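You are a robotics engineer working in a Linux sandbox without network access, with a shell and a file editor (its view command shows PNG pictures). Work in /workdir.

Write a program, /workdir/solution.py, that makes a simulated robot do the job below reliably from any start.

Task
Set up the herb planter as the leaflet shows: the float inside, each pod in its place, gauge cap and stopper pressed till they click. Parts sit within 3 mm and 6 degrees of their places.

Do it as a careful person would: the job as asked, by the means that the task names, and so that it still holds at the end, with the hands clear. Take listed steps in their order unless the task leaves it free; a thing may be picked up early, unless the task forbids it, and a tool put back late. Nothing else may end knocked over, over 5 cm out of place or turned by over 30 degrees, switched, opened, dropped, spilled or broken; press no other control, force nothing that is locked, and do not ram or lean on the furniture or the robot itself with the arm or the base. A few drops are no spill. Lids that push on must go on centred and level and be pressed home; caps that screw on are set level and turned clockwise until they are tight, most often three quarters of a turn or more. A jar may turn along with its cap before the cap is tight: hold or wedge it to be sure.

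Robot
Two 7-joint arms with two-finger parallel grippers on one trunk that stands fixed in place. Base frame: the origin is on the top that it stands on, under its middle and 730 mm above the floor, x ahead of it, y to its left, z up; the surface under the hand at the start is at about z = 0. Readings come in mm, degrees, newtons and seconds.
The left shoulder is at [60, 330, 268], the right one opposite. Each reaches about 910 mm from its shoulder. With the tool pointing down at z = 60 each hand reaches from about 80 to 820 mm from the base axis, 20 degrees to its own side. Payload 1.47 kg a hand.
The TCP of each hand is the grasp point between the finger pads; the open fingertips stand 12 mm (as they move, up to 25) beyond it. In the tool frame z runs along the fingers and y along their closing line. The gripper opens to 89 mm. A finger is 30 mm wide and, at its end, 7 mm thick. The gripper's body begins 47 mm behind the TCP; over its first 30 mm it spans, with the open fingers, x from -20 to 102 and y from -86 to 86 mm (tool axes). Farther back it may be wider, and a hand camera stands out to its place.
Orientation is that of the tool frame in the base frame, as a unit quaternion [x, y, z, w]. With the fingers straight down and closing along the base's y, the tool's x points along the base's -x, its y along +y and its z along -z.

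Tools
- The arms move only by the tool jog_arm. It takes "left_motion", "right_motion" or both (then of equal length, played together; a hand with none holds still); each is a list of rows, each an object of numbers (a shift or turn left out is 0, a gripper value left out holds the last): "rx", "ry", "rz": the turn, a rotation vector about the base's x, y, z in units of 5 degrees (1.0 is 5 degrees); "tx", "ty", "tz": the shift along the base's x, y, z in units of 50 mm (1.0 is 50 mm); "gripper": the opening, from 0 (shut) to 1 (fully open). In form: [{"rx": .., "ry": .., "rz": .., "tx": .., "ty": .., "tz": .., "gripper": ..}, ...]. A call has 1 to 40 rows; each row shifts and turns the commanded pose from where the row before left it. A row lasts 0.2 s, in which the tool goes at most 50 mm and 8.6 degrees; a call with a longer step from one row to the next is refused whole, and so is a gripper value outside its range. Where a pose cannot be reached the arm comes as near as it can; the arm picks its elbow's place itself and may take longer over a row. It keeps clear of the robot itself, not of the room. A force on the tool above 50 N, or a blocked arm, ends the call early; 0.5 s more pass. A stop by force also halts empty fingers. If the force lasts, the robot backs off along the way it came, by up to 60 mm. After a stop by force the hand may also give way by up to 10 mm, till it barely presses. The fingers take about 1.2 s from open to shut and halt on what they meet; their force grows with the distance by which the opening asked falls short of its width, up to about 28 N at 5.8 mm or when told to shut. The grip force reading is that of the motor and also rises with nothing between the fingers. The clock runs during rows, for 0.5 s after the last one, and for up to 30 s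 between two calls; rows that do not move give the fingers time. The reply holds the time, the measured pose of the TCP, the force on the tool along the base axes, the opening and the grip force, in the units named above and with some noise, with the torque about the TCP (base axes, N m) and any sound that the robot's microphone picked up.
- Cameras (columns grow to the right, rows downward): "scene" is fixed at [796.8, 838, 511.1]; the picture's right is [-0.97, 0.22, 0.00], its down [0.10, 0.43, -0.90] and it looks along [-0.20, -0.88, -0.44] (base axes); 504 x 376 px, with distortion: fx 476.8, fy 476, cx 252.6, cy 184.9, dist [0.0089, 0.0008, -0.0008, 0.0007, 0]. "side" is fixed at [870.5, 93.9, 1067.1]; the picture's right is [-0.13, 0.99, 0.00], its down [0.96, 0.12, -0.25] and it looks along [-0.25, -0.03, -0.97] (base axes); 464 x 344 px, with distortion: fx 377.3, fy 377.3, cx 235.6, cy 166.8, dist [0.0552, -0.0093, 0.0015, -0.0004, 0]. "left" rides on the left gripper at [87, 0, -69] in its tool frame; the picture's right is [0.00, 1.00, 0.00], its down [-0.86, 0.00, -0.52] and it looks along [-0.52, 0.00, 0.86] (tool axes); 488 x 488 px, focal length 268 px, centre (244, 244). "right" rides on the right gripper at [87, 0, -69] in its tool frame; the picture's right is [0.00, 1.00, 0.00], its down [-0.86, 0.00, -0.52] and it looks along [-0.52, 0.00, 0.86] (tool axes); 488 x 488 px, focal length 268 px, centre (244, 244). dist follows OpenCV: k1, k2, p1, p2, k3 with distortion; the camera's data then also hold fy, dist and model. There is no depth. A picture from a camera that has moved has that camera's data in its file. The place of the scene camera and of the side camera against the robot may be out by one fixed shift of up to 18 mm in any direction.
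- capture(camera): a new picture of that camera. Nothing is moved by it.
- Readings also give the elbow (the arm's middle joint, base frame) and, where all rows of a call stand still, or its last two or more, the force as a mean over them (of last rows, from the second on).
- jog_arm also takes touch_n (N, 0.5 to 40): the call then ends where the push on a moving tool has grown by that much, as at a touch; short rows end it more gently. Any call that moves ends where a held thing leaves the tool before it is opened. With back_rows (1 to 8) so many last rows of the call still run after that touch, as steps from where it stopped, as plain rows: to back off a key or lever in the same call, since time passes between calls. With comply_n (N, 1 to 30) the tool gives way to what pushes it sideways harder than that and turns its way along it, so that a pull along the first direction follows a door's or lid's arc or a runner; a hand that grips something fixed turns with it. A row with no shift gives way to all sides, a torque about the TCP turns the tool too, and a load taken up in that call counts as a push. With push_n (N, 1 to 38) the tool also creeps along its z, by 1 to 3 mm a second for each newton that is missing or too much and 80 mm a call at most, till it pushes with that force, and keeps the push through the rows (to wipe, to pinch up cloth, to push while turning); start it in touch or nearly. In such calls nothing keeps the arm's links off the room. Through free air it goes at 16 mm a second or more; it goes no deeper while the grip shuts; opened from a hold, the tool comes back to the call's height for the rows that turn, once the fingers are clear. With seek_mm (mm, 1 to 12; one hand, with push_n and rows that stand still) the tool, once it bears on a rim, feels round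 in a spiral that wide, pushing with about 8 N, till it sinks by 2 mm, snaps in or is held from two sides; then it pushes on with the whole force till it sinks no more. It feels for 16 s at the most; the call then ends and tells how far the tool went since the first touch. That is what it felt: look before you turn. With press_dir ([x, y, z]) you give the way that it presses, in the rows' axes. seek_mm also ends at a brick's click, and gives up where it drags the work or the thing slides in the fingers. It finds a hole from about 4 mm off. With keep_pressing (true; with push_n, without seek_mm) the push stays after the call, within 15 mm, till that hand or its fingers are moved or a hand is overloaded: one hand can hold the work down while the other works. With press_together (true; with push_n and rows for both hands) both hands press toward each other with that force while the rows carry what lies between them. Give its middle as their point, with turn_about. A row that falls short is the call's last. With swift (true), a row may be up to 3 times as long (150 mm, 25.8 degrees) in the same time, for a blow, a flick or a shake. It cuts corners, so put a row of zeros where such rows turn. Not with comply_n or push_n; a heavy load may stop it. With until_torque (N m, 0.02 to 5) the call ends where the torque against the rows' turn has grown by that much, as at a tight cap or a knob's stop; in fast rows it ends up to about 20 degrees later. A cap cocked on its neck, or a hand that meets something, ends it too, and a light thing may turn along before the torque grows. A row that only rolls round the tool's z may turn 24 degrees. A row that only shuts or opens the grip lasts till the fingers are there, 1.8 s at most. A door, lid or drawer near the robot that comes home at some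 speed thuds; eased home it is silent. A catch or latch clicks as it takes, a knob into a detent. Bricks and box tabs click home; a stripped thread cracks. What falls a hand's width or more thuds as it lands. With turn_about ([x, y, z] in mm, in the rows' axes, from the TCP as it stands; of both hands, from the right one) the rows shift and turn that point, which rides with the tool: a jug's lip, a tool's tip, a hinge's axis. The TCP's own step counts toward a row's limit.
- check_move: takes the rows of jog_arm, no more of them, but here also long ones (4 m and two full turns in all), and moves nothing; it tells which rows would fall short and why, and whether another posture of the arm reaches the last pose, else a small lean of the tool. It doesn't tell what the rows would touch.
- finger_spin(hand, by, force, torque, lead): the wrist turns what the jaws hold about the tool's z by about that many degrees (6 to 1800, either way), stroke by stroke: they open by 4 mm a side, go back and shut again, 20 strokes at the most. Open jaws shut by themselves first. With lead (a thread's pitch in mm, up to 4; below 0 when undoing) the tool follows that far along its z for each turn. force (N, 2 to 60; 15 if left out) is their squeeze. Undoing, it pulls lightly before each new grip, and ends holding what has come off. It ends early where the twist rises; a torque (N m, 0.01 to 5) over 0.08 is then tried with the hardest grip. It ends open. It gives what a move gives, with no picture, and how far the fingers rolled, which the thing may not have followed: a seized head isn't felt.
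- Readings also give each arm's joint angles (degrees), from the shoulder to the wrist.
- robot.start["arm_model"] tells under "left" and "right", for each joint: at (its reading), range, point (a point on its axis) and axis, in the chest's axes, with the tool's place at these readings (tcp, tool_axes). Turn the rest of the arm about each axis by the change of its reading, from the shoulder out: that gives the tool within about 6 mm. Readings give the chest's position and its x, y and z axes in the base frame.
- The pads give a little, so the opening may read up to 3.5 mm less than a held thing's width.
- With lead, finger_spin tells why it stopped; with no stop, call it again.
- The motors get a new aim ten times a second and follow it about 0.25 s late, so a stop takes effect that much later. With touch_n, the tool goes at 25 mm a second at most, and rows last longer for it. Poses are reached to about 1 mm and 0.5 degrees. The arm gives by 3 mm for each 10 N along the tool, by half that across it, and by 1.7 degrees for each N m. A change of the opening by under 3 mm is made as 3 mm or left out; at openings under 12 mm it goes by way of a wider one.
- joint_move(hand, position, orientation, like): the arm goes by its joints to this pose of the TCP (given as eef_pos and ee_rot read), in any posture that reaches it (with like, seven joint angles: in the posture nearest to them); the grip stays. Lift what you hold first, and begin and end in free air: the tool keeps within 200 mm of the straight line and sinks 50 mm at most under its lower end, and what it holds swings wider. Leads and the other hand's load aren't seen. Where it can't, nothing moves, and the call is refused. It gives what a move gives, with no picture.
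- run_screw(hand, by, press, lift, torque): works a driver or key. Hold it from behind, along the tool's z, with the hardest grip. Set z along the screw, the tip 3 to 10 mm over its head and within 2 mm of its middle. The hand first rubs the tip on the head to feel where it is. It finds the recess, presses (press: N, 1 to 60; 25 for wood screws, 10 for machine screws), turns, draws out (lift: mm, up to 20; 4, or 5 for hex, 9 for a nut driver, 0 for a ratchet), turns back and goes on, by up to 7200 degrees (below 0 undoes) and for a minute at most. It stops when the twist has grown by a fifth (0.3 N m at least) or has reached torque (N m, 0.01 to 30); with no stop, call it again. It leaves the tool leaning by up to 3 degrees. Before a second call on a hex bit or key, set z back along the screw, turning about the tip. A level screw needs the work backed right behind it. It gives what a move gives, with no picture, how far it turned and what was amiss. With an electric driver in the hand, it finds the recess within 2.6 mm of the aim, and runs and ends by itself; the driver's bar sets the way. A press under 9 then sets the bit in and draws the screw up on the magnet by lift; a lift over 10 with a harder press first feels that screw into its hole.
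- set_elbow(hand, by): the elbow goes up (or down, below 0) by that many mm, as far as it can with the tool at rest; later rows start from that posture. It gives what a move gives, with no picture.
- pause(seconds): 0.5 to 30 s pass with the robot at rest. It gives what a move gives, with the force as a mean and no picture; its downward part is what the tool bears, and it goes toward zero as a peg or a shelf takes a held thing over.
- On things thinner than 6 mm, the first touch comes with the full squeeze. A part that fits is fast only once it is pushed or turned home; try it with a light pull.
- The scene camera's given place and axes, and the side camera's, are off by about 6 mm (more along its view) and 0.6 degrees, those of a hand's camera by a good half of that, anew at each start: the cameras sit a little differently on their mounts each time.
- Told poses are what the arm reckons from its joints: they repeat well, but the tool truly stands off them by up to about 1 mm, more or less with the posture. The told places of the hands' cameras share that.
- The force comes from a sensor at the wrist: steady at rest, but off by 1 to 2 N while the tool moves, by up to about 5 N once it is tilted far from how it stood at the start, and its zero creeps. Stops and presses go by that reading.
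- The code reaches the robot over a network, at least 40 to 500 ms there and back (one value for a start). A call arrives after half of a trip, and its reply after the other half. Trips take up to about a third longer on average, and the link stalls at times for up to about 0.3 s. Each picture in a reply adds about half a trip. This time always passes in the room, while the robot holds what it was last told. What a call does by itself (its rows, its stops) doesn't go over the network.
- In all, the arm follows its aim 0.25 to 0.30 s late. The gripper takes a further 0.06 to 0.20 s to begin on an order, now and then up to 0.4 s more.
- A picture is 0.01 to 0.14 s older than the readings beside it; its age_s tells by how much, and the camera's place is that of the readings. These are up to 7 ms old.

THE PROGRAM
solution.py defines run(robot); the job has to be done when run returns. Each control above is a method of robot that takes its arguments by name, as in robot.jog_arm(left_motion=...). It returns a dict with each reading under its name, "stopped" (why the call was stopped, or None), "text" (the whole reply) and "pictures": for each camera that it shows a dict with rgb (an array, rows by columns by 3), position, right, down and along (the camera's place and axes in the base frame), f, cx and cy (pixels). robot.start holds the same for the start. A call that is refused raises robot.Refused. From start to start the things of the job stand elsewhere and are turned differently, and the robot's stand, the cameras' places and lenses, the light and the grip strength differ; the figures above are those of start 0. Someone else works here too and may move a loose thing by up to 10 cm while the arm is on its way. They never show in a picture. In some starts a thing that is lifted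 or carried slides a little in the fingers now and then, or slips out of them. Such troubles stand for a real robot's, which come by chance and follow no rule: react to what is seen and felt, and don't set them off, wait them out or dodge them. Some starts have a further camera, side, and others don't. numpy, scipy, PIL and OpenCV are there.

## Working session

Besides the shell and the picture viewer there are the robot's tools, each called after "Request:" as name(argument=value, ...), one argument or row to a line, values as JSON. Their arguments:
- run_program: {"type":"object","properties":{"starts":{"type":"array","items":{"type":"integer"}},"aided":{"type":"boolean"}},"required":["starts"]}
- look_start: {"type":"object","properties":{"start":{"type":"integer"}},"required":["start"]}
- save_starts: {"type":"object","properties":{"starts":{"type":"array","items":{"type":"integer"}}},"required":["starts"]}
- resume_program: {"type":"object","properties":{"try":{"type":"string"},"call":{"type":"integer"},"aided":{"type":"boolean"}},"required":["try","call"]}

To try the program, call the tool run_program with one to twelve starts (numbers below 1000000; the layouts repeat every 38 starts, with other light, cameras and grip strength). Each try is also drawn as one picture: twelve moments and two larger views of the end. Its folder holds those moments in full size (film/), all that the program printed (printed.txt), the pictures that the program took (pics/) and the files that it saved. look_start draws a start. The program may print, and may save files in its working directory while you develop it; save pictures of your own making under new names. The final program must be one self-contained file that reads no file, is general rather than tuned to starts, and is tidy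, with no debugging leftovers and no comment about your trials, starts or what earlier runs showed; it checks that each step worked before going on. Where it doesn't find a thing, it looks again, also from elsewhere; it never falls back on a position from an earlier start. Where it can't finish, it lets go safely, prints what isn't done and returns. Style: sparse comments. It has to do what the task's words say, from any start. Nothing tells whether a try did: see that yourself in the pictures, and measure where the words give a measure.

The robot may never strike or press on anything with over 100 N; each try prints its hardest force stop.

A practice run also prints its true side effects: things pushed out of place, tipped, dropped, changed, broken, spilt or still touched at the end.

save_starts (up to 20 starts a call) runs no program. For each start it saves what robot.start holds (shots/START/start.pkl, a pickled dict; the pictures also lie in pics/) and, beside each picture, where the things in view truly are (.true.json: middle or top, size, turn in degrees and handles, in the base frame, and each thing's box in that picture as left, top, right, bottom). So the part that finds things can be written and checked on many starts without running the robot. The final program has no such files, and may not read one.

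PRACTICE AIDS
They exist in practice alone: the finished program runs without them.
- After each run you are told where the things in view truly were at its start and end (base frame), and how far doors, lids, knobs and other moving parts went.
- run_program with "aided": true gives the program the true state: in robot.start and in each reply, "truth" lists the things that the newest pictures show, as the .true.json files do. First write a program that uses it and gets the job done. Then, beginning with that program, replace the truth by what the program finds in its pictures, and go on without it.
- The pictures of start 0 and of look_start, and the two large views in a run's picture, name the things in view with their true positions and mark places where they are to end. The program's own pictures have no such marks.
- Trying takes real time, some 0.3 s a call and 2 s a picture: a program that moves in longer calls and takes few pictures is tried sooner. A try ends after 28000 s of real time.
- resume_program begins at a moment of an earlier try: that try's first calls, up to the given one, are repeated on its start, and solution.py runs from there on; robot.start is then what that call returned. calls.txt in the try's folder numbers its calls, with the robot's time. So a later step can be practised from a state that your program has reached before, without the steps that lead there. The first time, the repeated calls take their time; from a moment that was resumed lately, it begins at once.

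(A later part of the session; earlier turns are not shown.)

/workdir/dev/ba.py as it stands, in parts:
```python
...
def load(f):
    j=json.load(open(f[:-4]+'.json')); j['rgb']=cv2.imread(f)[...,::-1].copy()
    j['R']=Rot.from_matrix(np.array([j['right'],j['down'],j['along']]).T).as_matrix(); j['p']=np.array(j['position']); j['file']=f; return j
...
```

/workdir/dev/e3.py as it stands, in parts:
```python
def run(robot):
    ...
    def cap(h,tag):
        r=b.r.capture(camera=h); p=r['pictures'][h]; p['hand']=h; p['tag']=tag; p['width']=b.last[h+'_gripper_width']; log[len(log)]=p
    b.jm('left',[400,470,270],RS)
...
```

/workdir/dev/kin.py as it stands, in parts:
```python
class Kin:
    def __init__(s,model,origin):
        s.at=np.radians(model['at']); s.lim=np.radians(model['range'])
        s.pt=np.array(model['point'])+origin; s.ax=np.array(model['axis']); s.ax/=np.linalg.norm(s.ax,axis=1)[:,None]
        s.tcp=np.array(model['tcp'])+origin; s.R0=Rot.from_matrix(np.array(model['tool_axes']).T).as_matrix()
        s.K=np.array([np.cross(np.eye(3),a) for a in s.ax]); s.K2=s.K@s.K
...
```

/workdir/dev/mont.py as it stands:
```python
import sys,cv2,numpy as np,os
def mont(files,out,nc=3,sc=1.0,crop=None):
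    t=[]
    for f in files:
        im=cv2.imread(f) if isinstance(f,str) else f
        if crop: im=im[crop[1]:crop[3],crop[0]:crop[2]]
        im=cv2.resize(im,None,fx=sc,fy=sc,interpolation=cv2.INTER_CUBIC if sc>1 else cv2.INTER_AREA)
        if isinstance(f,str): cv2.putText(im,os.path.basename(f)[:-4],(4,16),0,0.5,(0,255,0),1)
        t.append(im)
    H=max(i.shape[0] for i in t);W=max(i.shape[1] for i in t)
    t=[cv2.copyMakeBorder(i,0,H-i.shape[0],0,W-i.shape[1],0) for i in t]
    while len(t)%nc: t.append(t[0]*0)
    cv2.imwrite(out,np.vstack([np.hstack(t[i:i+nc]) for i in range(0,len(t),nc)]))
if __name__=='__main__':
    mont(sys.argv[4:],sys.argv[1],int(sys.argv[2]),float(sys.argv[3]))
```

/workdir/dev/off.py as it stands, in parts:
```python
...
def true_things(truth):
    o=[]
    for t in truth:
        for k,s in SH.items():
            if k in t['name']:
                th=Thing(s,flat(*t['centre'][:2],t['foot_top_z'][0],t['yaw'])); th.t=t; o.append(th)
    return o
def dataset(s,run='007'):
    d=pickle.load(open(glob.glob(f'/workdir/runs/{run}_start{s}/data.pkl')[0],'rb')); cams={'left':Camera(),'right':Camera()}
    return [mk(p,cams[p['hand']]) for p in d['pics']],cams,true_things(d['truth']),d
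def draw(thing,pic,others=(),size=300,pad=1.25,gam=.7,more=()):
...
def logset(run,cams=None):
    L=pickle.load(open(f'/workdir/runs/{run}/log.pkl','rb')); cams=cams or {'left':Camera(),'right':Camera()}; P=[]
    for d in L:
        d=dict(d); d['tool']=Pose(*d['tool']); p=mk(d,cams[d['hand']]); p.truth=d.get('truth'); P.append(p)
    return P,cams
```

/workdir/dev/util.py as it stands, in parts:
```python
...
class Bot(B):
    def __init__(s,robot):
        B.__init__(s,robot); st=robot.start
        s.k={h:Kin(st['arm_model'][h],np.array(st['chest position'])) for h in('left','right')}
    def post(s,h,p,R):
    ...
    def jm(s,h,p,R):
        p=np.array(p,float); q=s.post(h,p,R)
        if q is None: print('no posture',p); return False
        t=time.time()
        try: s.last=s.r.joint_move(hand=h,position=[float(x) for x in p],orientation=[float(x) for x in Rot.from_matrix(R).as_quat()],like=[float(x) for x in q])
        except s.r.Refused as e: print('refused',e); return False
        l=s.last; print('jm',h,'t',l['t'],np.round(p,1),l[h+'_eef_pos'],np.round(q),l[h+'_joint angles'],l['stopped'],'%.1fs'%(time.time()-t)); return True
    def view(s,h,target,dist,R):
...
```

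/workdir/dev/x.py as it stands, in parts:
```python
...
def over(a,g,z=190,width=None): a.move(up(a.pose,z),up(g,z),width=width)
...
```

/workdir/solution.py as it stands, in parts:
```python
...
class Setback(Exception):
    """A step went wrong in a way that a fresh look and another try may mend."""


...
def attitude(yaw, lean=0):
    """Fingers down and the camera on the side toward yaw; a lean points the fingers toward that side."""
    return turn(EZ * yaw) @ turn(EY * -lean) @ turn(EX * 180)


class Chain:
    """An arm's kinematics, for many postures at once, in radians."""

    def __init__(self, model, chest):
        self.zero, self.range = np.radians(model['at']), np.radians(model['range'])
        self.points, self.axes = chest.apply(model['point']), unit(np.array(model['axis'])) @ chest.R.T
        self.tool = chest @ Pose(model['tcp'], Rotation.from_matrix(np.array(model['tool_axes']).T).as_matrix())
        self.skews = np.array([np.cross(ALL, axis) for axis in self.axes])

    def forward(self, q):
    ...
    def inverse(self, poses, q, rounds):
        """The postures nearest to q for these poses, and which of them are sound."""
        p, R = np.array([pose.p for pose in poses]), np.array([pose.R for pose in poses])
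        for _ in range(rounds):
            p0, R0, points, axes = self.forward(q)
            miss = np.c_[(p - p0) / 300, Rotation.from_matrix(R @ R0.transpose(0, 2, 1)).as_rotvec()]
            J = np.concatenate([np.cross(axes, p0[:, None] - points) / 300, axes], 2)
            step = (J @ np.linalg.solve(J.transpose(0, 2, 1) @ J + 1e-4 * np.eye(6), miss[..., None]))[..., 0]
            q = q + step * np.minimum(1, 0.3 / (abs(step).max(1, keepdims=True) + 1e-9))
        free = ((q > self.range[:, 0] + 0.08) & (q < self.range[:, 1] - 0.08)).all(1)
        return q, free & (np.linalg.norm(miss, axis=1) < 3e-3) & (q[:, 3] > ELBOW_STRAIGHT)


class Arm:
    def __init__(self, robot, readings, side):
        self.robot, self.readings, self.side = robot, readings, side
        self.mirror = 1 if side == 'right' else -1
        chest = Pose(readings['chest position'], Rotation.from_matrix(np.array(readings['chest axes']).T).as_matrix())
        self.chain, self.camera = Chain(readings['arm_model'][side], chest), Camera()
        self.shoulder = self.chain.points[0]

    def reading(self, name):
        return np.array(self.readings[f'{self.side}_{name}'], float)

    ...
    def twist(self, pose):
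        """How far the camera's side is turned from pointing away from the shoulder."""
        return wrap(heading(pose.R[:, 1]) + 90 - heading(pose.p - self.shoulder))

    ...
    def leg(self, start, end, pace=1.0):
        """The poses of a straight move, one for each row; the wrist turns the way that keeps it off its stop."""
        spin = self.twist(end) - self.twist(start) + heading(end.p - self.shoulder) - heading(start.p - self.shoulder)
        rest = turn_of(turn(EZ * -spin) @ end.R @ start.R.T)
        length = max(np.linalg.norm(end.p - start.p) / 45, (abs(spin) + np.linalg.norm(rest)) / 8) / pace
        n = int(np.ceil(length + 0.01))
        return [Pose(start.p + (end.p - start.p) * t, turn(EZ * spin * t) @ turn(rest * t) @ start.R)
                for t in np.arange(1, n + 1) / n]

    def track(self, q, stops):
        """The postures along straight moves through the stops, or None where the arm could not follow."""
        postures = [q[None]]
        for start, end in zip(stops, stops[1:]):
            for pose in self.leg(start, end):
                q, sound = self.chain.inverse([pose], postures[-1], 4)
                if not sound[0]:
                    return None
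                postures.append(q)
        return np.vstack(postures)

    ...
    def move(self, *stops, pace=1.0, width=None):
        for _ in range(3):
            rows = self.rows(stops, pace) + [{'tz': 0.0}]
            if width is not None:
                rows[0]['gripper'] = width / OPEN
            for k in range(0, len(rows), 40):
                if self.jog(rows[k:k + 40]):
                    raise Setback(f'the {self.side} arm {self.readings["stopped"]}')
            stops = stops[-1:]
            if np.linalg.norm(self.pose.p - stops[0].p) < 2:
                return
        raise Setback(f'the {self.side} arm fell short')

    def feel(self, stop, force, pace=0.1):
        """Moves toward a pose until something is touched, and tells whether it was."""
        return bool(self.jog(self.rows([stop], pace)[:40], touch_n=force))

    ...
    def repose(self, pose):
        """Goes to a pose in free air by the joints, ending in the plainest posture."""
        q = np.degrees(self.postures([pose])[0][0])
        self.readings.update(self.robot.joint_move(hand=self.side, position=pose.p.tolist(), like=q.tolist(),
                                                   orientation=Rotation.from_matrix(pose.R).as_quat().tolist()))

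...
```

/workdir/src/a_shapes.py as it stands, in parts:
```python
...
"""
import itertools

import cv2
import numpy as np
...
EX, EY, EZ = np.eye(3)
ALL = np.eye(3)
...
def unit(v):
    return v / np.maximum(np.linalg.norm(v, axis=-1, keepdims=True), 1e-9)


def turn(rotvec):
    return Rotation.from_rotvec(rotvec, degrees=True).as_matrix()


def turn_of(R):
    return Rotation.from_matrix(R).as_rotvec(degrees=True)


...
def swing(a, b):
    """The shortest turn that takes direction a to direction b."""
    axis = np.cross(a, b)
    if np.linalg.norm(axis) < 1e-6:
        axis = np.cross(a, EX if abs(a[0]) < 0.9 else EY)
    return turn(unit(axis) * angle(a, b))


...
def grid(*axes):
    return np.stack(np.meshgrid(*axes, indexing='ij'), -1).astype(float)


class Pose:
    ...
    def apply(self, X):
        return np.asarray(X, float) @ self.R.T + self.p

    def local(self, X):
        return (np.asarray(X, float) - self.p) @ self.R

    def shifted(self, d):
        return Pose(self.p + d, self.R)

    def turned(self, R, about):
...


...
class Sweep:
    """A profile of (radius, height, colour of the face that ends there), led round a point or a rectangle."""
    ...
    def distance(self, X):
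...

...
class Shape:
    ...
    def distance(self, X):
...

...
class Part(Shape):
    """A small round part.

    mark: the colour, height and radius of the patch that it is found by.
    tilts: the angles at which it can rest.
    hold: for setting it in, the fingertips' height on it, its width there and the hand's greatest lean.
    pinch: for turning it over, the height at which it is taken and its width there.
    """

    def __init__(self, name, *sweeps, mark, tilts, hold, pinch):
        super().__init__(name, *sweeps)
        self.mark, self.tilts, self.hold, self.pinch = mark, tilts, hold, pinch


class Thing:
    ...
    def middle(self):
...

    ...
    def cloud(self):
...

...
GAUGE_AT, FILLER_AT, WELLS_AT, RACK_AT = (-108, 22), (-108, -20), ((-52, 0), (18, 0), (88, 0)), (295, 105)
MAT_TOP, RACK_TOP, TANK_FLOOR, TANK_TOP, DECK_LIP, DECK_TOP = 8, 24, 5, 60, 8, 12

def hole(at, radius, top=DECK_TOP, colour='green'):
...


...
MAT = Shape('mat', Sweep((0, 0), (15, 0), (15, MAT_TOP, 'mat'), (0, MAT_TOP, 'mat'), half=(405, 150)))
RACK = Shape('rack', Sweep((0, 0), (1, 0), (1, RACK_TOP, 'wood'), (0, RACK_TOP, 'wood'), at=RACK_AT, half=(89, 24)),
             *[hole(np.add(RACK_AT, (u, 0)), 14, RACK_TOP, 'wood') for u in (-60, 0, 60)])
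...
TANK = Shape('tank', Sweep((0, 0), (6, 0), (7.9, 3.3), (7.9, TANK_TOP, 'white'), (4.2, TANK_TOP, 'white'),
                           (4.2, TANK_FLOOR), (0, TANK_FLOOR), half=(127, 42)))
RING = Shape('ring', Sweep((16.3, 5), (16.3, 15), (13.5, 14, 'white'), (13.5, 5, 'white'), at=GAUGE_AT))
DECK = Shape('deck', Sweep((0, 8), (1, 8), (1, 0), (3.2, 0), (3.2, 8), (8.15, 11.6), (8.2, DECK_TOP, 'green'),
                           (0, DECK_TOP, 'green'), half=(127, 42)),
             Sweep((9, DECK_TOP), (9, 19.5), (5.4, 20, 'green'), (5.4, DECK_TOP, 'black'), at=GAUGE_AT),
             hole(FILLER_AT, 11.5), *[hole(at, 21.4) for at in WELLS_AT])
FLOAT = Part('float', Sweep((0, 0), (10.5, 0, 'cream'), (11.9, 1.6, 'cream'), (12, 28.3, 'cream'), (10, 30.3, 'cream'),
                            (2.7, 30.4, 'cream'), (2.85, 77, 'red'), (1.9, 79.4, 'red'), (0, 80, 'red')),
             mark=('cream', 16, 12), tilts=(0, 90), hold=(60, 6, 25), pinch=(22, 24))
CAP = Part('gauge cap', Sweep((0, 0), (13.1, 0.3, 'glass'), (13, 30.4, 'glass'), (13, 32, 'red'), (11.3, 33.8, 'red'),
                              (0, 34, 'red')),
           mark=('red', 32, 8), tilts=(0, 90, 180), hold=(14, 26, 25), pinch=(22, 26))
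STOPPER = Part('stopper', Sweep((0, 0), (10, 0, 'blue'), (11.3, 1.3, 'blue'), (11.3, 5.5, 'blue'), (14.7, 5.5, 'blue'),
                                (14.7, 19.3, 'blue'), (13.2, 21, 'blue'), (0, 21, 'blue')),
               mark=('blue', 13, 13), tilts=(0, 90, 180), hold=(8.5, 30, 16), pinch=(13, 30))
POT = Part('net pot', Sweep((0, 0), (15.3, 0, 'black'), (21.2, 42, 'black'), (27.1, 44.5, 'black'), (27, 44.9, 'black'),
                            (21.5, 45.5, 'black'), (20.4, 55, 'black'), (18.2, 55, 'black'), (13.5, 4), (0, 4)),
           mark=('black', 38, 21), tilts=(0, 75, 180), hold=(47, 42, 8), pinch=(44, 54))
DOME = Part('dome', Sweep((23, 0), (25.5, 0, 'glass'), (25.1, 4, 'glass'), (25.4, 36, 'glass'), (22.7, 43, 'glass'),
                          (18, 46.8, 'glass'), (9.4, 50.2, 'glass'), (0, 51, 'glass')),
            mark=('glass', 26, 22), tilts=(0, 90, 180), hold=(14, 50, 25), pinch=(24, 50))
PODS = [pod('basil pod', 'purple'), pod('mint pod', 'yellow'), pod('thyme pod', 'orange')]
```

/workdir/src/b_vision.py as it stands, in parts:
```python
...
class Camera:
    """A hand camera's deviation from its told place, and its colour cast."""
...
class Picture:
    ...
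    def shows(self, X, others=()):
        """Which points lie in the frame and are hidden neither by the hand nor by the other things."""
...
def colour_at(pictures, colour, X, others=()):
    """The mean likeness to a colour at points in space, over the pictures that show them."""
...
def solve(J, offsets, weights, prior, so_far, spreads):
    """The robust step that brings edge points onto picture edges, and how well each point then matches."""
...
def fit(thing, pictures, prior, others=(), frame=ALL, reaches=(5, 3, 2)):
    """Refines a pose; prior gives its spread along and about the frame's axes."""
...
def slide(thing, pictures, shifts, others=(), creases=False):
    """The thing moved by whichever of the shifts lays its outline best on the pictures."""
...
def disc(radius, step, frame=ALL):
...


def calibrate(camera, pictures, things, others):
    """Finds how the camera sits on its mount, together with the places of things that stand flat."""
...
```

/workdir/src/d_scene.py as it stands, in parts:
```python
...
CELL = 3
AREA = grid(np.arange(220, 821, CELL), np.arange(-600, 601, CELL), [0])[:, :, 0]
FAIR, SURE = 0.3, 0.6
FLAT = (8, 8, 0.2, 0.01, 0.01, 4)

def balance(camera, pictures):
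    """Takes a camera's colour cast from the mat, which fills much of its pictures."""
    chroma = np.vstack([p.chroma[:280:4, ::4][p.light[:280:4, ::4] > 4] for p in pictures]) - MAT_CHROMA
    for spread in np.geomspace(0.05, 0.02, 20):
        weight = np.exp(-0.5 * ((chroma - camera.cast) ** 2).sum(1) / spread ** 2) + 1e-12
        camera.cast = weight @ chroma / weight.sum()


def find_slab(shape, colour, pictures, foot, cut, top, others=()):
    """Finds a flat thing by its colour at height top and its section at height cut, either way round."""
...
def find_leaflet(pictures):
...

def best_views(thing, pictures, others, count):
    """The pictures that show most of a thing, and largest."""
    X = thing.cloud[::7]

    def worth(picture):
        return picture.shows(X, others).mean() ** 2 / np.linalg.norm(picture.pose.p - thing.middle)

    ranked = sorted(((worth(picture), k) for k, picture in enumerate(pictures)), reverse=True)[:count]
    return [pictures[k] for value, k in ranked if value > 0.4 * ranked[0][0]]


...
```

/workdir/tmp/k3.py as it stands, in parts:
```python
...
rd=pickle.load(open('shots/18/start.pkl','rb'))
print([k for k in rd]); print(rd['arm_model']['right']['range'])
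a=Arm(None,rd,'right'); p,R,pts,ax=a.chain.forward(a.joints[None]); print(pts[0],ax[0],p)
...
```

```bash
cd /workdir && python - <<'E'
import re
f='src/a_shapes.py'; s=open(f).read()
s=s.replace("import itertools\n","import itertools\nfrom collections import namedtuple\n")
s=s.replace('''    """A small round part.

    mark:''','''    """Something to be set in.

    mark:''')
s=s.replace("def __init__(self, name, *sweeps, mark, tilts, hold, pinch):","def __init__(self, name, *sweeps, hold, tilts=(0,), mark=None, pinch=None):")
old=s[s.index("DECK = Shape("):s.index("FLOAT = Part(")]
s=s.replace(old,'''DECK = Part('deck', Sweep((0, 8), (1, 8), (1, 0), (3.2, 0), (3.2, 8), (8.15, 11.6), (8.2, DECK_TOP, 'green'),
                          (0, DECK_TOP, 'green'), half=(127, 42)),
            Sweep((9, DECK_TOP), (9, 19.5), (5.4, 20, 'green'), (5.4, DECK_TOP, 'black'), at=GAUGE_AT),
            hole(FILLER_AT, 11.5), *[hole(at, 21.4) for at in WELLS_AT], hold=(2.5, 39, 8))
''')
s=s.replace("MAT_TOP, RACK_TOP, TANK_FLOOR, TANK_TOP, DECK_LIP, DECK_TOP = 8, 24, 5, 60, 8, 12","MAT_TOP, RACK_TOP, TANK_FLOOR, TANK_TOP, DECK_TOP = 8, 24, 5, 60, 12")
s+='''TOPS = {MAT: MAT_TOP, RACK: RACK_TOP, TANK: TANK_FLOOR, DECK: DECK_TOP}

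# Where a part sits on the tank, and how far above that it begins to pass what it fits into or over.
Step = namedtuple('Step', 'part at height entry')
DECK_STEP = 1


def assembly(pods):
    return [Step(FLOAT, GAUGE_AT, TANK_FLOOR, 10), Step(DECK, (0, 0), 52, 26),
            Step(CAP, GAUGE_AT, 64, 21), Step(STOPPER, FILLER_AT, 58, 6),
            *[Step(POT, at, 22, 42) for at in WELLS_AT],
            *[Step(part, at, 26, 51) for part, at in zip(pods, WELLS_AT)],
            *[Step(DOME, at, 67, 37) for at in WELLS_AT]]
'''
open(f,'w').write(s)
E
cat > src/c_arms.py <<'E'


# ---------------------------------------------------------------- the arms

OPEN, ELBOW_STRAIGHT = 89, 0.85


class Setback(Exception):
    """A step went wrong in a way that a fresh look and another try may mend."""


def heading(v):
    return np.degrees(np.arctan2(v[..., 1], v[..., 0]))


def wrap(degrees):
    return (degrees + 180) % 360 - 180


def attitude(yaw, lean=0):
    """Fingers down and the camera on the side toward yaw; a lean points the fingers toward that side."""
    return turn(EZ * yaw) @ turn(EY * -lean) @ turn(EX * 180)


class Chain:
    """An arm's kinematics, for many postures at once, in radians."""

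    def __init__(self, model, chest):
        self.zero, self.range = np.radians(model['at']), np.radians(model['range'])
        self.points, self.axes = chest.apply(model['point']), unit(np.array(model['axis'])) @ chest.R.T
        self.tool = chest @ Pose(model['tcp'], Rotation.from_matrix(np.array(model['tool_axes']).T).as_matrix())
        self.skews = np.array([np.cross(ALL, axis) for axis in self.axes])

    def forward(self, q):
        d = (q - self.zero)[..., None, None]
        turns = ALL + np.sin(d) * self.skews + (1 - np.cos(d)) * (self.skews @ self.skews)
        R, shift, points, axes = np.tile(ALL, (len(q), 1, 1)), 0, [], []
        for k in range(7):
            points.append(R @ self.points[k] + shift)
            axes.append(R @ self.axes[k])
            R = R @ turns[:, k]
            shift = points[-1] - R @ self.points[k]
        return R @ self.tool.p + shift, R @ self.tool.R, np.stack(points, 1), np.stack(axes, 1)

    def inverse(self, poses, q, rounds, ease=np.ones(7)):
        """The postures nearest to q for these poses, and which of them are sound."""
        p, R, ease = np.array([pose.p for pose in poses]), np.array([pose.R for pose in poses]), np.array(ease)
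        for _ in range(rounds):
            p0, R0, points, axes = self.forward(q)
            miss = np.c_[(p - p0) / 300, Rotation.from_matrix(R @ R0.transpose(0, 2, 1)).as_rotvec()]
            J = np.concatenate([np.cross(axes, p0[:, None] - points) / 300, axes], 2) * ease[:, None]
            step = (J @ np.linalg.solve(J.transpose(0, 2, 1) @ J + 1e-4 * np.eye(6), miss[..., None]))[..., 0] * ease
            q = q + step * np.minimum(1, 0.3 / (abs(step).max(1, keepdims=True) + 1e-9))
        free = ((q > self.range[:, 0] + 0.08) & (q < self.range[:, 1] - 0.08)).all(1)
        return q, free & (np.linalg.norm(miss, axis=1) < 3e-3) & (q[:, 3] > ELBOW_STRAIGHT)

    def links(self, q):
        """The tool's poses, and the middles of balls, 58 mm in radius, that stand for shoulder, forearm and wrist."""
        p, R, points, axes = self.forward(q)
        shoulder = [points[:, 1] + axes[:, 1] * side for side in (-90, 90)]
        forearm = [points[:, 4] - axes[:, 4] * back for back in (0, 80, 160, 240)]
        return [Pose(*pose) for pose in zip(p, R)], np.vstack([*shoulder, *forearm, p - R[..., 2] * 235])


class Arm:
    def __init__(self, robot, readings, side):
        self.robot, self.readings, self.side = robot, readings, side
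        self.mirror = 1 if side == 'right' else -1
        chest = Pose(readings['chest position'], Rotation.from_matrix(np.array(readings['chest axes']).T).as_matrix())
        self.chain, self.camera = Chain(readings['arm_model'][side], chest), Camera()
        self.shoulder, self.clicked = self.chain.points[0], False
        self.rest = Pose((400, -450 * self.mirror, 290), attitude(0, 10))

    def reading(self, name):
        return np.array(self.readings[f'{self.side}_{name}'], float)

    @property
    def pose(self):
        return Pose(self.reading('eef_pos'), Rotation.from_quat(self.reading('ee_rot')).as_matrix())

    @property
    def joints(self):
        return np.radians(self.reading('joint angles'))

    @property
    def width(self):
        return float(self.reading('gripper_width'))

    def twist(self, pose):
        """How far the camera's side is turned from pointing away from the shoulder."""
        return wrap(heading(pose.R[:, 1]) + 90 - heading(pose.p - self.shoulder))

    def postures(self, poses):
        """The plainest postures; the shoulder stays turned inward, which keeps its housing off the leaflet."""
        seeds = [(np.radians(max(15, self.mirror * heading(pose.p - self.shoulder))), 0.5, 0, 1.4, 0, 1.2,
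                  -self.mirror * np.radians(self.twist(pose))) for pose in poses]
        q, sound = self.chain.inverse(poses, np.array(seeds), 30, ease=(0.3, 1, 1, 1, 1, 1, 1))
        return q, sound & np.array([self.mirror * pose.p[1] < 260 for pose in poses])

    def leg(self, start, end, pace=1.0):
        """The poses of a straight move, one for each row; the wrist turns the way that keeps it off its stop."""
        spin = self.twist(end) - self.twist(start) + heading(end.p - self.shoulder) - heading(start.p - self.shoulder)
        rest = turn_of(turn(EZ * -spin) @ end.R @ start.R.T)
        length = max(np.linalg.norm(end.p - start.p) / 45, (abs(spin) + np.linalg.norm(rest)) / 8) / pace
        n = int(np.ceil(length + 0.01))
        return [Pose(start.p + (end.p - start.p) * t, turn(EZ * spin * t) @ turn(rest * t) @ start.R)
                for t in np.arange(1, n + 1) / n]

    def track(self, q, stops):
        """The postures along straight moves through the stops, or None where the arm could not follow."""
        postures = [q[None]]
        for start, end in zip(stops, stops[1:]):
            for pose in self.leg(start, end):
                q, sound = self.chain.inverse([pose], postures[-1], 4)
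                if not sound[0]:
                    return None
                postures.append(q)
        return np.vstack(postures)

    def call(self, control, **arguments):
        try:
            reply = getattr(self.robot, control)(**arguments)
        except self.robot.Refused as refusal:
            raise Setback(f'{control} was refused: {refusal}') from None
        self.readings.update(reply)
        self.clicked |= 'snap' in str(reply.get('heard'))
        return reply

    def jog(self, rows, **options):
        return self.call('jog_arm', **{self.side + '_motion': rows}, **options)['stopped']

    def rows(self, stops, pace):
        rows, last = [], self.pose
        for stop in stops:
            for pose in self.leg(last, stop, pace):
                step = np.r_[(pose.p - last.p) / 50, turn_of(pose.R @ last.R.T) / 5]
                rows.append(dict(zip(('tx', 'ty', 'tz', 'rx', 'ry', 'rz'), step.tolist())))
                last = pose
            rows.append({'tz': 0.0})
        return rows

    def move(self, *stops, pace=1.0, within=2):
        for _ in range(3):
            rows = self.rows(stops, pace) + [{'tz': 0.0}]
            for k in range(0, len(rows), 40):
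                if self.jog(rows[k:k + 40]):
                    raise Setback(f'the {self.side} arm stopped: {self.readings["stopped"]}')
            stops = stops[-1:]
            if np.linalg.norm(self.pose.p - stops[0].p) < within:
                return
        raise Setback(f'the {self.side} arm fell short')

    def feel(self, stop, force, pace):
        """Moves toward a pose until something is touched, and tells whether it was."""
        return bool(self.jog(self.rows([stop], pace)[:40], touch_n=force))

    def push(self, force, **options):
        """Presses down; the direction makes up for the arm's uneven give, which would drag the work sideways."""
        way = unit(-EZ - 0.4 * unit((self.pose.p - self.shoulder) * (1, 1, 0)))
        self.jog([{'tz': 0.0}] * 8, push_n=force, press_dir=way.tolist(), **options)

    def grip(self, width):
        if abs(width - self.width) > 1.5:
            self.jog([{'gripper': float(np.clip(width / OPEN, 0, 1))}])
            self.jog([{'tz': 0.0}])

    def repose(self, pose):
        """Goes to a pose in free air by the joints, ending in the plainest posture."""
        q = np.degrees(self.postures([pose])[0][0])
        if self.call('joint_move', hand=self.side, position=pose.p.tolist(), like=q.tolist(),
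                     orientation=Rotation.from_matrix(pose.R).as_quat().tolist())['stopped']:
            raise Setback(f'the {self.side} arm stopped: {self.readings["stopped"]}')

    def look(self):
        data = self.call('capture', camera=self.side)['pictures'][self.side]
        return Picture(data, self.camera, self.pose, self.width)
E
python - <<'E'
f='/workdir/src/d_scene.py'; s=open(f).read()
i=s.index("def best_views(")
s=s[:i]+'''def find_table(pictures, mat, leaflet):
    """Which cells of the area lie on the table and not under the leaflet."""
    warm = sum(colour_at(pictures, colour, AREA)[0] for colour in ('mat', 'wood'))
    on_mat = mat.distance(AREA + EZ) < 0
    labels = cv2.connectedComponents(((cv2.blur(warm, (9, 9)) > 0.5) | on_mat).astype('u1'))[1]
    cells = np.argwhere(labels == labels[on_mat][0])[:, ::-1].astype('i4')
    table = cv2.fillConvexPoly(np.zeros(warm.shape, 'u1'), cv2.convexHull(cells), 1) > 0
    page = leaflet.pose.local(AREA)
    return table & ((abs(page[..., 0]) > 212) | (page[..., 1] < -3))


def best_views(thing, pictures, others, count, share=0.0):
    """The pictures that show most of a thing, and largest."""
    X = thing.cloud[::7]

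    def worth(picture):
        seen = picture.shows(X, others).mean()
        return (seen > share) * seen ** 2 / np.linalg.norm(picture.pose.p - thing.middle)

    ranked = sorted(((worth(picture), k) for k, picture in enumerate(pictures)), reverse=True)[:count]
    return [pictures[k] for value, k in ranked if value > 0.4 * ranked[0][0]]


def resting(part, place, ground, tilt, yaw):
    """The part at rest with its mark over a place and its top tipped toward yaw."""
    R = turn(EZ * yaw) @ turn(EY * tilt)
    p = place - R[:, 2] * (part.mark[1] if part.mark else 0)
    return Thing(part, Pose((p[0], p[1], ground - (part.cloud @ R[2]).min()), R))


def rest_tilt(thing):
    return min(thing.shape.tilts, key=lambda tilt: abs(tilt - thing.tilt))


class Scene:
    """What is known of the things on the table."""

    def __init__(self):
        self.mat = self.rack = self.leaflet = self.tank = self.table = None
        self.steps, self.loose, self.fitted = assembly(PODS), [], {}

    @property
    def things(self):
        return [t for t in (self.rack, self.leaflet, self.tank, *self.fitted.values(), *self.loose) if t]

    @property
    def planter(self):
        return self.fitted.get(DECK_STEP, self.tank)

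    def around(self, thing):
        return [t for t in self.things if t is not thing]

    def seat(self, k):
        part, at, height, _ = self.steps[k]
        return Thing(part, self.tank.pose @ Pose((*at, height)))

    def missing(self, part):
        return sum(step.part is part for step in self.steps) - sum(t.shape is part for t in self.things)

    def ground(self, X, others):
        """The height of the surface on which something at these places would rest."""
        z = np.zeros(X.shape[:-1])
        for thing in (self.mat, *others):
            if thing and thing.shape in TOPS:
                top = thing.pose.p[2] + TOPS[thing.shape]
                z = np.maximum(z, top * (thing.distance(X * (1, 1, 0) + EZ * (top - 1)) < 0))
        return z

    def air_under(self, thing, others):
        X = thing.cloud
        return (X[:, 2] - self.ground(X + unit(thing.middle - X) * 3, others)).min()

    def tipped(self, thing, toward, tilt, others):
        """The thing tipped toward a heading and let down onto the ground."""
        axis = turn(EZ * toward) @ turn(EY * tilt) @ EZ
        thing = thing.at(thing.pose.turned(swing(thing.pose.axis, axis), thing.middle))
        return thing.at(thing.pose.shifted(-EZ * self.air_under(thing, others)))

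    def settle(self, thing, pictures, others):
        """Fits a part as resting squarely, and also as propped on something; the first is preferred."""
        square = self.tipped(thing, heading(thing.pose.axis), rest_tilt(thing), others)
        square = fit(square, pictures, (4, 4, 0.1, 0.1, 0.1, 10), others)
        X, starts = square.cloud, [thing]
        ground = self.ground(X, others)
        if ground.min() == ground.max() and square.quality > SURE:
            return square
        if ground.min() < ground.max() and rest_tilt(thing) == 0:
            starts.append(self.tipped(square, heading((ground.mean() - ground) @ (X - square.middle)), 14, others))
        propped = [fit(start, pictures, (4, 4, 3, 8, 8, 8), others, reaches=(8, 6, 4, 2)) for start in starts]
        borne = [t for t in propped if -2 < min(self.air_under(t, others),
                                                *[max(0, other.distance(t.cloud).min()) for other in others]) < 3]
        return max([square, *borne], key=lambda t: t.quality + 0.04 * (t is square))

    def guesses(self, part, pictures, count, others):
        """Resting poses of the part at the places where its colour stands out, and in seats that it could be in."""
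        colour, _, radius = part.mark
        ground = self.ground(AREA, others)
        for tilt in part.tilts:
            X = AREA + EZ * (ground + resting(part, EZ * 0, 0, tilt, 0).pose.apply(EZ * part.mark[1])[2])[..., None]
            like = colour_at(pictures, colour, X, [self.leaflet])[0]
            score = np.subtract(*[cv2.GaussianBlur(like, (0, 0), k * radius / CELL) for k in (0.5, 1.2)]) * self.table
            peaks = np.argwhere((score == cv2.dilate(score, np.ones((9, 9), 'u1'))) & (score > 0.04))
            peaks = [(i, j) for i, j in sorted(peaks, key=lambda ij: -score[tuple(ij)])
                     if all(other.distance(X[i, j]) > radius * 0.6 or other.shape in TOPS for other in others)]
            for i, j in peaks[:count]:
                yield [resting(part, X[i, j], ground[i, j], tilt, yaw)
                       for yaw in (range(0, 360, 20) if 0 < tilt < 180 else [0])]
        for k, step in enumerate(self.steps):
            if DECK_STEP in self.fitted and k not in self.fitted and step.part.hold == part.hold:
                yield [Thing(part, self.seat(k).pose)]

    def search(self, part, pictures):
        """Looks for the missing parts of this kind."""
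        others, found = self.things, []
        for guesses in self.guesses(part, pictures, self.missing(part) + 3, others):
            views = best_views(guesses[0], pictures, others, 4)
            rough = [slide(guess, views[:3], disc(9, 1.5), others) for guess in guesses]
            for guess in sorted(rough, key=lambda t: -t.quality)[:2]:
                if guess.quality > 0.3 * FAIR:
                    found.append(self.settle(guess, views, others))
        for thing in sorted(found, key=lambda t: 0.08 * t.tilt / 180 - t.quality):
            apart = all(t.distance(thing.cloud).min() > -5 and np.linalg.norm(t.middle - thing.middle) > 15
                        for t in self.loose)
            if self.missing(part) and thing.quality > FAIR and apart:
                self.loose.append(thing)

    def find_mat(self, pictures):
        def wood(mat):
            X = mat.pose.apply(grid(np.linspace(-85, 85, 12), [-20, 20], [RACK_TOP]) + (*RACK_AT, 0))
            return colour_at(pictures, 'wood', X)[0].mean()

        self.mat = max(find_slab(MAT, 'mat', pictures, 0, 4, MAT_TOP), key=wood)
        self.rack = Thing(RACK, self.mat.pose)

    def find_tank(self, pictures):
        def ring(tank):
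            return slide(Thing(RING, tank.pose), pictures, disc(4, 1), [tank], creases=True).quality

        return max(find_slab(TANK, 'white', pictures, MAT_TOP, 2, TANK_TOP, [self.leaflet]), key=ring)

    def find_deck(self, pictures, heights):
        decks = [deck for z in heights
                 for deck in find_slab(DECK, 'green', pictures, z, DECK_TOP - 1, DECK_TOP, [self.leaflet])]
        return max(decks, key=lambda deck: deck.quality)

    def move_planter(self, found):
        """Takes a fit of the planter as its place, and tells whether it was good enough for that."""
        if found.quality > FIRM:
            change = found.pose @ self.planter.pose.inverse
            for thing in (self.tank, *self.fitted.values()):
                thing.pose = change @ thing.pose
        return found.quality > FIRM

    def check_planter(self, pictures, *loads):
        return self.move_planter(fit(self.planter, pictures, FLAT, [*self.around(self.planter), *loads]))

    def refresh(self, pictures):
        """Refits the loose parts that the pictures show well; one that has left its place is sought in them."""
        gone = []
        for thing in list(self.loose):
            others = self.around(thing)
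            near = [p for p in pictures if np.linalg.norm(p.pose.p - thing.middle) < 420]
            views = best_views(thing, near, others, 3, share=0.65)
            if views:
                found = self.settle(thing, views, others)
                thing.pose, thing.quality = found.pose, found.quality
                if found.quality < (FIRM if thing.shape is DECK else FAIR):
                    self.loose.remove(thing)
                    gone.append(thing.shape)
        for part in gone:
            if part is not DECK:
                self.search(part, pictures)

    def take_stock(self, pictures):
        """Brings everything up to date from pictures of the whole table."""
        deck_height = self.seat(DECK_STEP).pose.p[2]
        self.refresh(pictures)
        if self.missing(DECK):
            deck = self.find_deck(pictures, (MAT_TOP, deck_height))
            self.loose += [deck] if deck.quality > FAIR else []
        if not self.check_planter(pictures):
            self.move_planter(self.find_tank(pictures) if self.planter is self.tank
                              else self.find_deck(pictures, [deck_height]))
        for part in (STOPPER, *PODS, FLOAT, POT, CAP, DOME):
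            if self.missing(part):
                self.search(part, pictures)
'''
s=s.replace("FAIR, SURE = 0.3, 0.6","FAIR, FIRM, SURE = 0.27, 0.45, 0.6")
open(f,'w').write(s)
E
cat > tmp/d1.py <<'E'
exec(open('dev/off.py').read())
def err(t,T):
    g=min([x for x in T if x.shape is t.shape],key=lambda x:np.linalg.norm(np.array(x.t['centre'])-t.middle))
    return g,t.middle-np.array(g.t['centre'])
I=[]
for s in map(int,sys.argv[1:]):
    if s<38: P,cams,T,d=dataset(s); truth=d['truth']
    else:
        run=os.path.basename(glob.glob(f'runs/01[23]_start{s}')[0]); P,cams=logset(run); truth=pickle.load(open(f'runs/{run}/truth.pkl','rb')); T=true_things(truth)
    S=[p for p in P if p.tag=='survey']; C=[p for p in P if p.tag in('survey','calib')]; t0=time.time()
    for h,c in cams.items(): balance(c,[p for p in S if p.hand==h])
    sc=Scene(); sc.find_mat(S); sc.leaflet=find_leaflet(S); sc.tank=sc.find_tank(S); deck=sc.find_deck(S,[MAT_TOP]); sc.loose=[deck]
    for h,c in cams.items(): calibrate(c,[p for p in C if p.hand==h],[sc.tank,deck],sc.things)
    sc.mat=fit(sc.mat,S,FLAT); sc.rack=Thing(RACK,sc.mat.pose); sc.table=find_table(S,sc.mat,sc.leaflet); t4=time.time()
    I.append(cv2.cvtColor(sc.table.astype('u1')*200,cv2.COLOR_GRAY2BGR))
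    sc.take_stock(C); out=[]
    for part in (DECK,STOPPER,*PODS,FLOAT,POT,CAP,DOME):
        got=[t for t in sc.loose if t.shape is part]
        out.append('%s[%s]'%(part.name[:4],' '.join('%.2f'%t.quality+('' if np.linalg.norm(err(t,T)[1][:2 if part is DECK else 3])<2.5 and abs(t.tilt-err(t,T)[0].t['tilt'])<4 else '!%s t%.0f/%.0f'%(err(t,T)[1].round(),t.tilt,err(t,T)[0].t['tilt'])) for t in got)+' MISSING'*(sc.missing(part))))
    print(s,'tank %.2f'%fit(sc.tank,C,FLAT,sc.around(sc.tank)).quality,*out,'%.0fs'%(time.time()-t4))
mont(I,'tmp/a%s.png'%sys.argv[1],5)
E
export OMP_NUM_THREADS=1; python tmp/d1.py 5 8 11 16 121 > tmp/o1.txt 2>&1 & python tmp/d1.py 136 145 150 165 178 > tmp/o2.txt 2>&1; wait; cat tmp/o1.txt tmp/o2.txt; python dev/mont.py tmp/a.png 1 0.6 tmp/a5.png tmp/a136.png
```

```text
5 tank 0.89 deck[0.92] stop[0.63] basi[0.57] mint[0.66] thym[0.60] floa[0.60] net [0.61 0.60 0.58] gaug[0.63] dome[0.74 0.64 0.61] 21s
8 tank 0.91 deck[0.93] stop[0.68] basi[0.64] mint[0.49] thym[0.45] floa[0.67] net [0.68 0.66 0.63] gaug[0.45] dome[0.68 0.65 0.40![-251. -272.   -8.] t84/0] 20s
11 tank 0.90 deck[0.87] stop[0.69] basi[0.51] mint[0.61] thym[0.58![-1.  0.  3.] t0/0] floa[0.60] net [0.72 0.60 0.54] gaug[0.50] dome[0.69 0.68 0.68] 19s
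16 tank 0.88 deck[0.92] stop[0.55] basi[0.48] mint[0.32] thym[0.52] floa[0.60] net [0.56 0.52 0.50] gaug[0.42] dome[0.66![ 2. -1. -2.] t0/0 0.65 MISSING] 20s
121 tank 0.85 deck[0.92] stop[0.62] basi[0.51] mint[0.44] thym[0.52] floa[0.64] net [0.60 0.56 0.44] gaug[0.54] dome[0.67 0.61 0.53] 20s
136 tank 0.87 deck[0.90] stop[0.62] basi[0.59] mint[0.69] thym[0.67] floa[0.64] net [0.67 0.52 0.51] gaug[0.60] dome[0.74 0.66 0.66] 24s
145 tank 0.85 deck[0.94] stop[0.62] basi[0.52] mint[0.35] thym[0.39] floa[0.66] net [0.64 0.57 0.53] gaug[0.42] dome[0.66 0.62 0.59] 20s
150 tank 0.84 deck[0.92] stop[0.67] basi[0.52] mint[0.32] thym[0.38] floa[0.65] net [0.59 0.58 0.41] gaug[0.50] dome[0.69 0.69 0.69] 22s
165 tank 0.88 deck[0.91] stop[0.59] basi[0.59] mint[0.46] thym[0.51] floa[0.66] net [0.69 0.65 0.59] gaug[0.48] dome[0.64 0.60 0.59] 21s
178 tank 0.78 deck[0.87] stop[0.54] basi[0.42] mint[0.41] thym[0.46] floa[0.61] net [0.59 0.52 0.51] gaug[0.36] dome[0.65 0.54![2. 1. 0.] t7/0 MISSING] 20s
```

View /workdir/tmp/a.png

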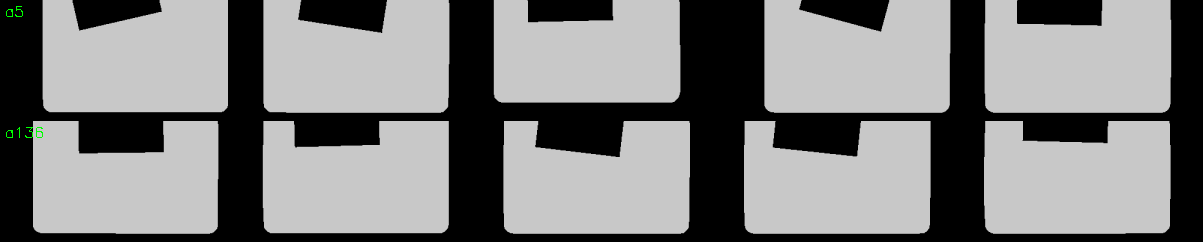

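```bash
cd /workdir && cat > dev/prep.py <<'E'
def prep(s):
    if s<38: P,cams,T,d=dataset(s); truth=d['truth']
    else:
        run=os.path.basename(glob.glob(f'runs/01[23]_start{s}')[0]); P,cams=logset(run); truth=pickle.load(open(f'runs/{run}/truth.pkl','rb')); T=true_things(truth)
    S=[p for p in P if p.tag=='survey']; C=[p for p in P if p.tag in('survey','calib')]
    for h,c in cams.items(): balance(c,[p for p in S if p.hand==h])
    sc=Scene(); sc.find_mat(S); sc.leaflet=find_leaflet(S); sc.tank=sc.find_tank(S); deck=sc.find_deck(S,[MAT_TOP]); sc.loose=[deck]
    for h,c in cams.items(): calibrate(c,[p for p in C if p.hand==h],[sc.tank,deck],sc.things)
    sc.mat=fit(sc.mat,S,FLAT); sc.rack=Thing(RACK,sc.mat.pose); sc.table=find_table(S,sc.mat,sc.leaflet)
    return sc,C,T,P
E
cat > tmp/d2.py <<'E'
exec(open('dev/off.py').read()); exec(open('dev/prep.py').read())
I=[]
for s in (8,16,178):
    sc,C,T,P=prep(s); o=sc.things
    for t in T:
        if t.shape is DOME and t.t['tilt']:
            c=np.array(t.t['centre']); g=resting(DOME,c,8,0,0); V=best_views(g,C,o,4); r=slide(g,V[:3],disc(9,1.5),o); f=sc.settle(r,V,o)
            print(s,c,t.t['tilt'],'rough %.2f'%r.quality,f.middle-c,f.tilt,f.quality)
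            I+=[draw(f,v,size=260) for v in V[:3]]
            like=colour_at(C,'glass',AREA+EZ*30,[sc.leaflet])[0]; I.append(cv2.cvtColor((like*255).astype('u1'),cv2.COLOR_GRAY2BGR))
    print([g[0].middle.round() for g in sc.guesses(DOME,C,6,o) if g[0].tilt==0])
mont(I,'tmp/a.png',4)
E
python tmp/d2.py
```

```text
8 [686. 407.  31.] 15 rough 0.40 [0.26 0.7  0.53] 16.40145209398925 0.5483450920138364
[array([607., 240.,  32.]), array([586., 156.,  32.]), array([ 322., -285.,   26.]), array([ 349., -114.,   26.]), array([ 325., -267.,   26.]), array([ 328., -246.,   26.])]
16 [760. 187.  32.] 16 rough 0.26 [-0.15 -0.32  0.74] 16.0309622644905 0.3857266655395572
[array([604., 288.,  32.]), array([601.,  96.,  32.]), array([ 274., -186.,   26.]), array([706., 351.,  32.]), array([319., -21.,  26.]), array([ 295., -108.,   26.])]
178 [666. 407.  31.] 15 rough 0.39 [-0.14  2.57  1.37] 0.00354672976885067 0.3858572762625686
[array([601.,  24.,  32.]), array([628., 276.,  32.]), array([325., -99.,  26.]), array([646., -36.,  32.]), array([328., 102.,  26.]), array([ 319., -279.,   26.])]
```

View /workdir/tmp/a.png

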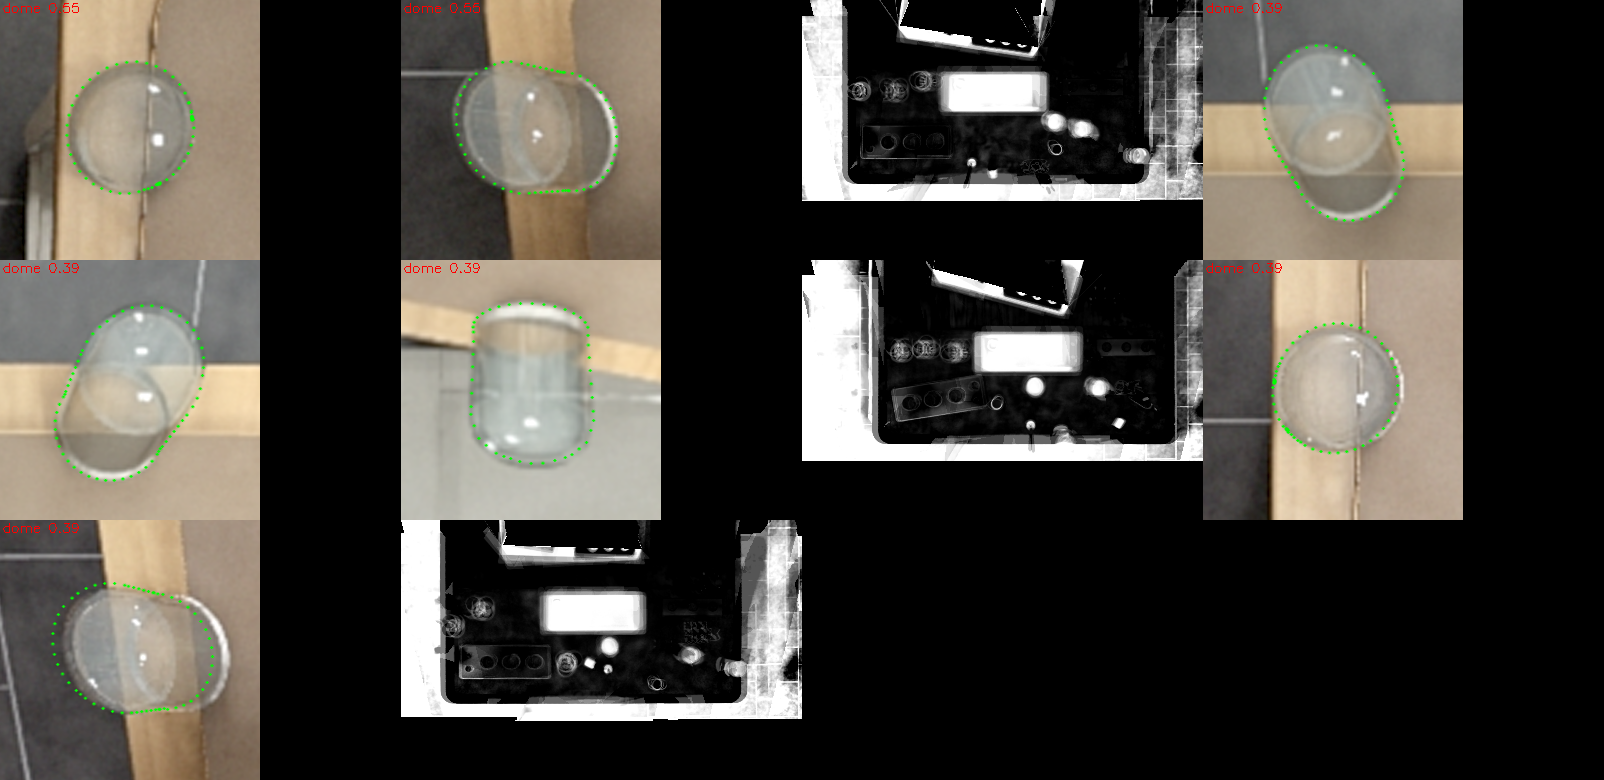

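```bash
cd /workdir && python - <<'E'
f='/workdir/src/d_scene.py'; s=open(f).read()
s=s.replace('''            like = colour_at(pictures, colour, X, [self.leaflet])[0]
            score = np.subtract(*[cv2.GaussianBlur(like, (0, 0), k * radius / CELL) for k in (0.5, 1.2)]) * self.table
''','''            like = colour_at(pictures, colour, X, [self.leaflet])[0] * self.table
            score = blobs(like, radius / CELL)
''')
s=s.replace('''def best_views(''','''def blobs(image, radius):
    """How much each cell stands out from its surroundings in all directions."""
    smooth = cv2.GaussianBlur(image, (0, 0), 0.6 * radius)
    xx, xy, yy = (cv2.Sobel(smooth, -1, k, 2 - k, scale=radius ** 2 / 4) for k in (2, 1, 0))
    return -(xx + yy) / 2 - 0.7 * np.hypot((xx - yy) / 2, xy)


def best_views(''')
s=s.replace("self.missing(part) + 3, others","self.missing(part) + 4, others")
open(f,'w').write(s)
E
cat > tmp/d2.py <<'E'
exec(open('dev/off.py').read()); exec(open('dev/prep.py').read())
I=[]
for s in (8,16,178):
    sc,C,T,P=prep(s); o=sc.things
    for t in T:
        if t.shape is DOME and t.t['tilt']:
            c=np.array(t.t['centre']); g=resting(DOME,c,8,0,0); V=best_views(g,C,o,4); r=slide(g,V[:3],disc(9,1.5),o); f=sc.settle(r,V,o)
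            print(s,c,t.t['tilt'],'rough %.2f'%r.quality,f.middle-c,f.tilt,f.quality)
            X=f.cloud; gr=sc.ground(X,o); st=sc.tipped(f,heading((gr.mean()-gr)@(X-f.middle)),14,o); p=fit(st,V,(4,4,3,8,8,8),o,reaches=(8,6,4,2)); print(st.middle-c,p.middle-c,p.tilt,p.quality,sc.air_under(p,o),sc.mat.pose.p)
    print([g[0].middle.round() for g in sc.guesses(DOME,C,7,o) if g[0].tilt==0])
E
python tmp/d2.py
```

```text
8 [686. 407.  31.] 15 rough 0.40 [0.26 0.7  0.53] 16.40145209398925 0.5483450920138364
[ 0.26  0.7  -0.13] [0.23 0.7  0.6 ] 16.385410588521076 0.5681059764257541 -0.052660438053914405 [584.83 -25.17  -1.23]
[array([589., 156.,  32.]), array([703., -90.,  32.]), array([604., 237.,  32.]), array([682., 420.,  26.]), array([742., -27.,  32.]), array([ 532., -156.,   38.]), array([460., 114.,  32.])]
16 [760. 187.  32.] 16 rough 0.26 [-0.15 -0.32  0.74] 16.0309622644905 0.3857266655395572
[-0.15 -0.32 -1.14] [-0.14 -0.31  0.73] 16.230713459947903 0.3877252377697392 1.147911156503448 [585.36  74.88  -1.3 ]
[array([709., 351.,  32.]), array([604.,  93.,  32.]), array([607., 288.,  32.]), array([709.,  84.,  32.]), array([763., 189.,  26.]), array([460., -60.,  32.]), array([532., -54.,  38.])]
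178 [666. 407.  31.] 15 rough 0.39 [-0.14  2.57  1.37] 0.00354672976885067 0.3858572762625686
[-0.14  2.57 -0.14] [-0.18  1.   -4.37] 17.583604156971827 0.5884180920913175 -5.330633149142429 [585.03 -25.2   -1.12]
[array([646., -36.,  32.]), array([601.,  21.,  32.]), array([664.,  18.,  32.]), array([625., 279.,  32.]), array([664., 414.,  26.]), array([ 532., -153.,   39.]), array([ 457., -153.,   39.])]
```

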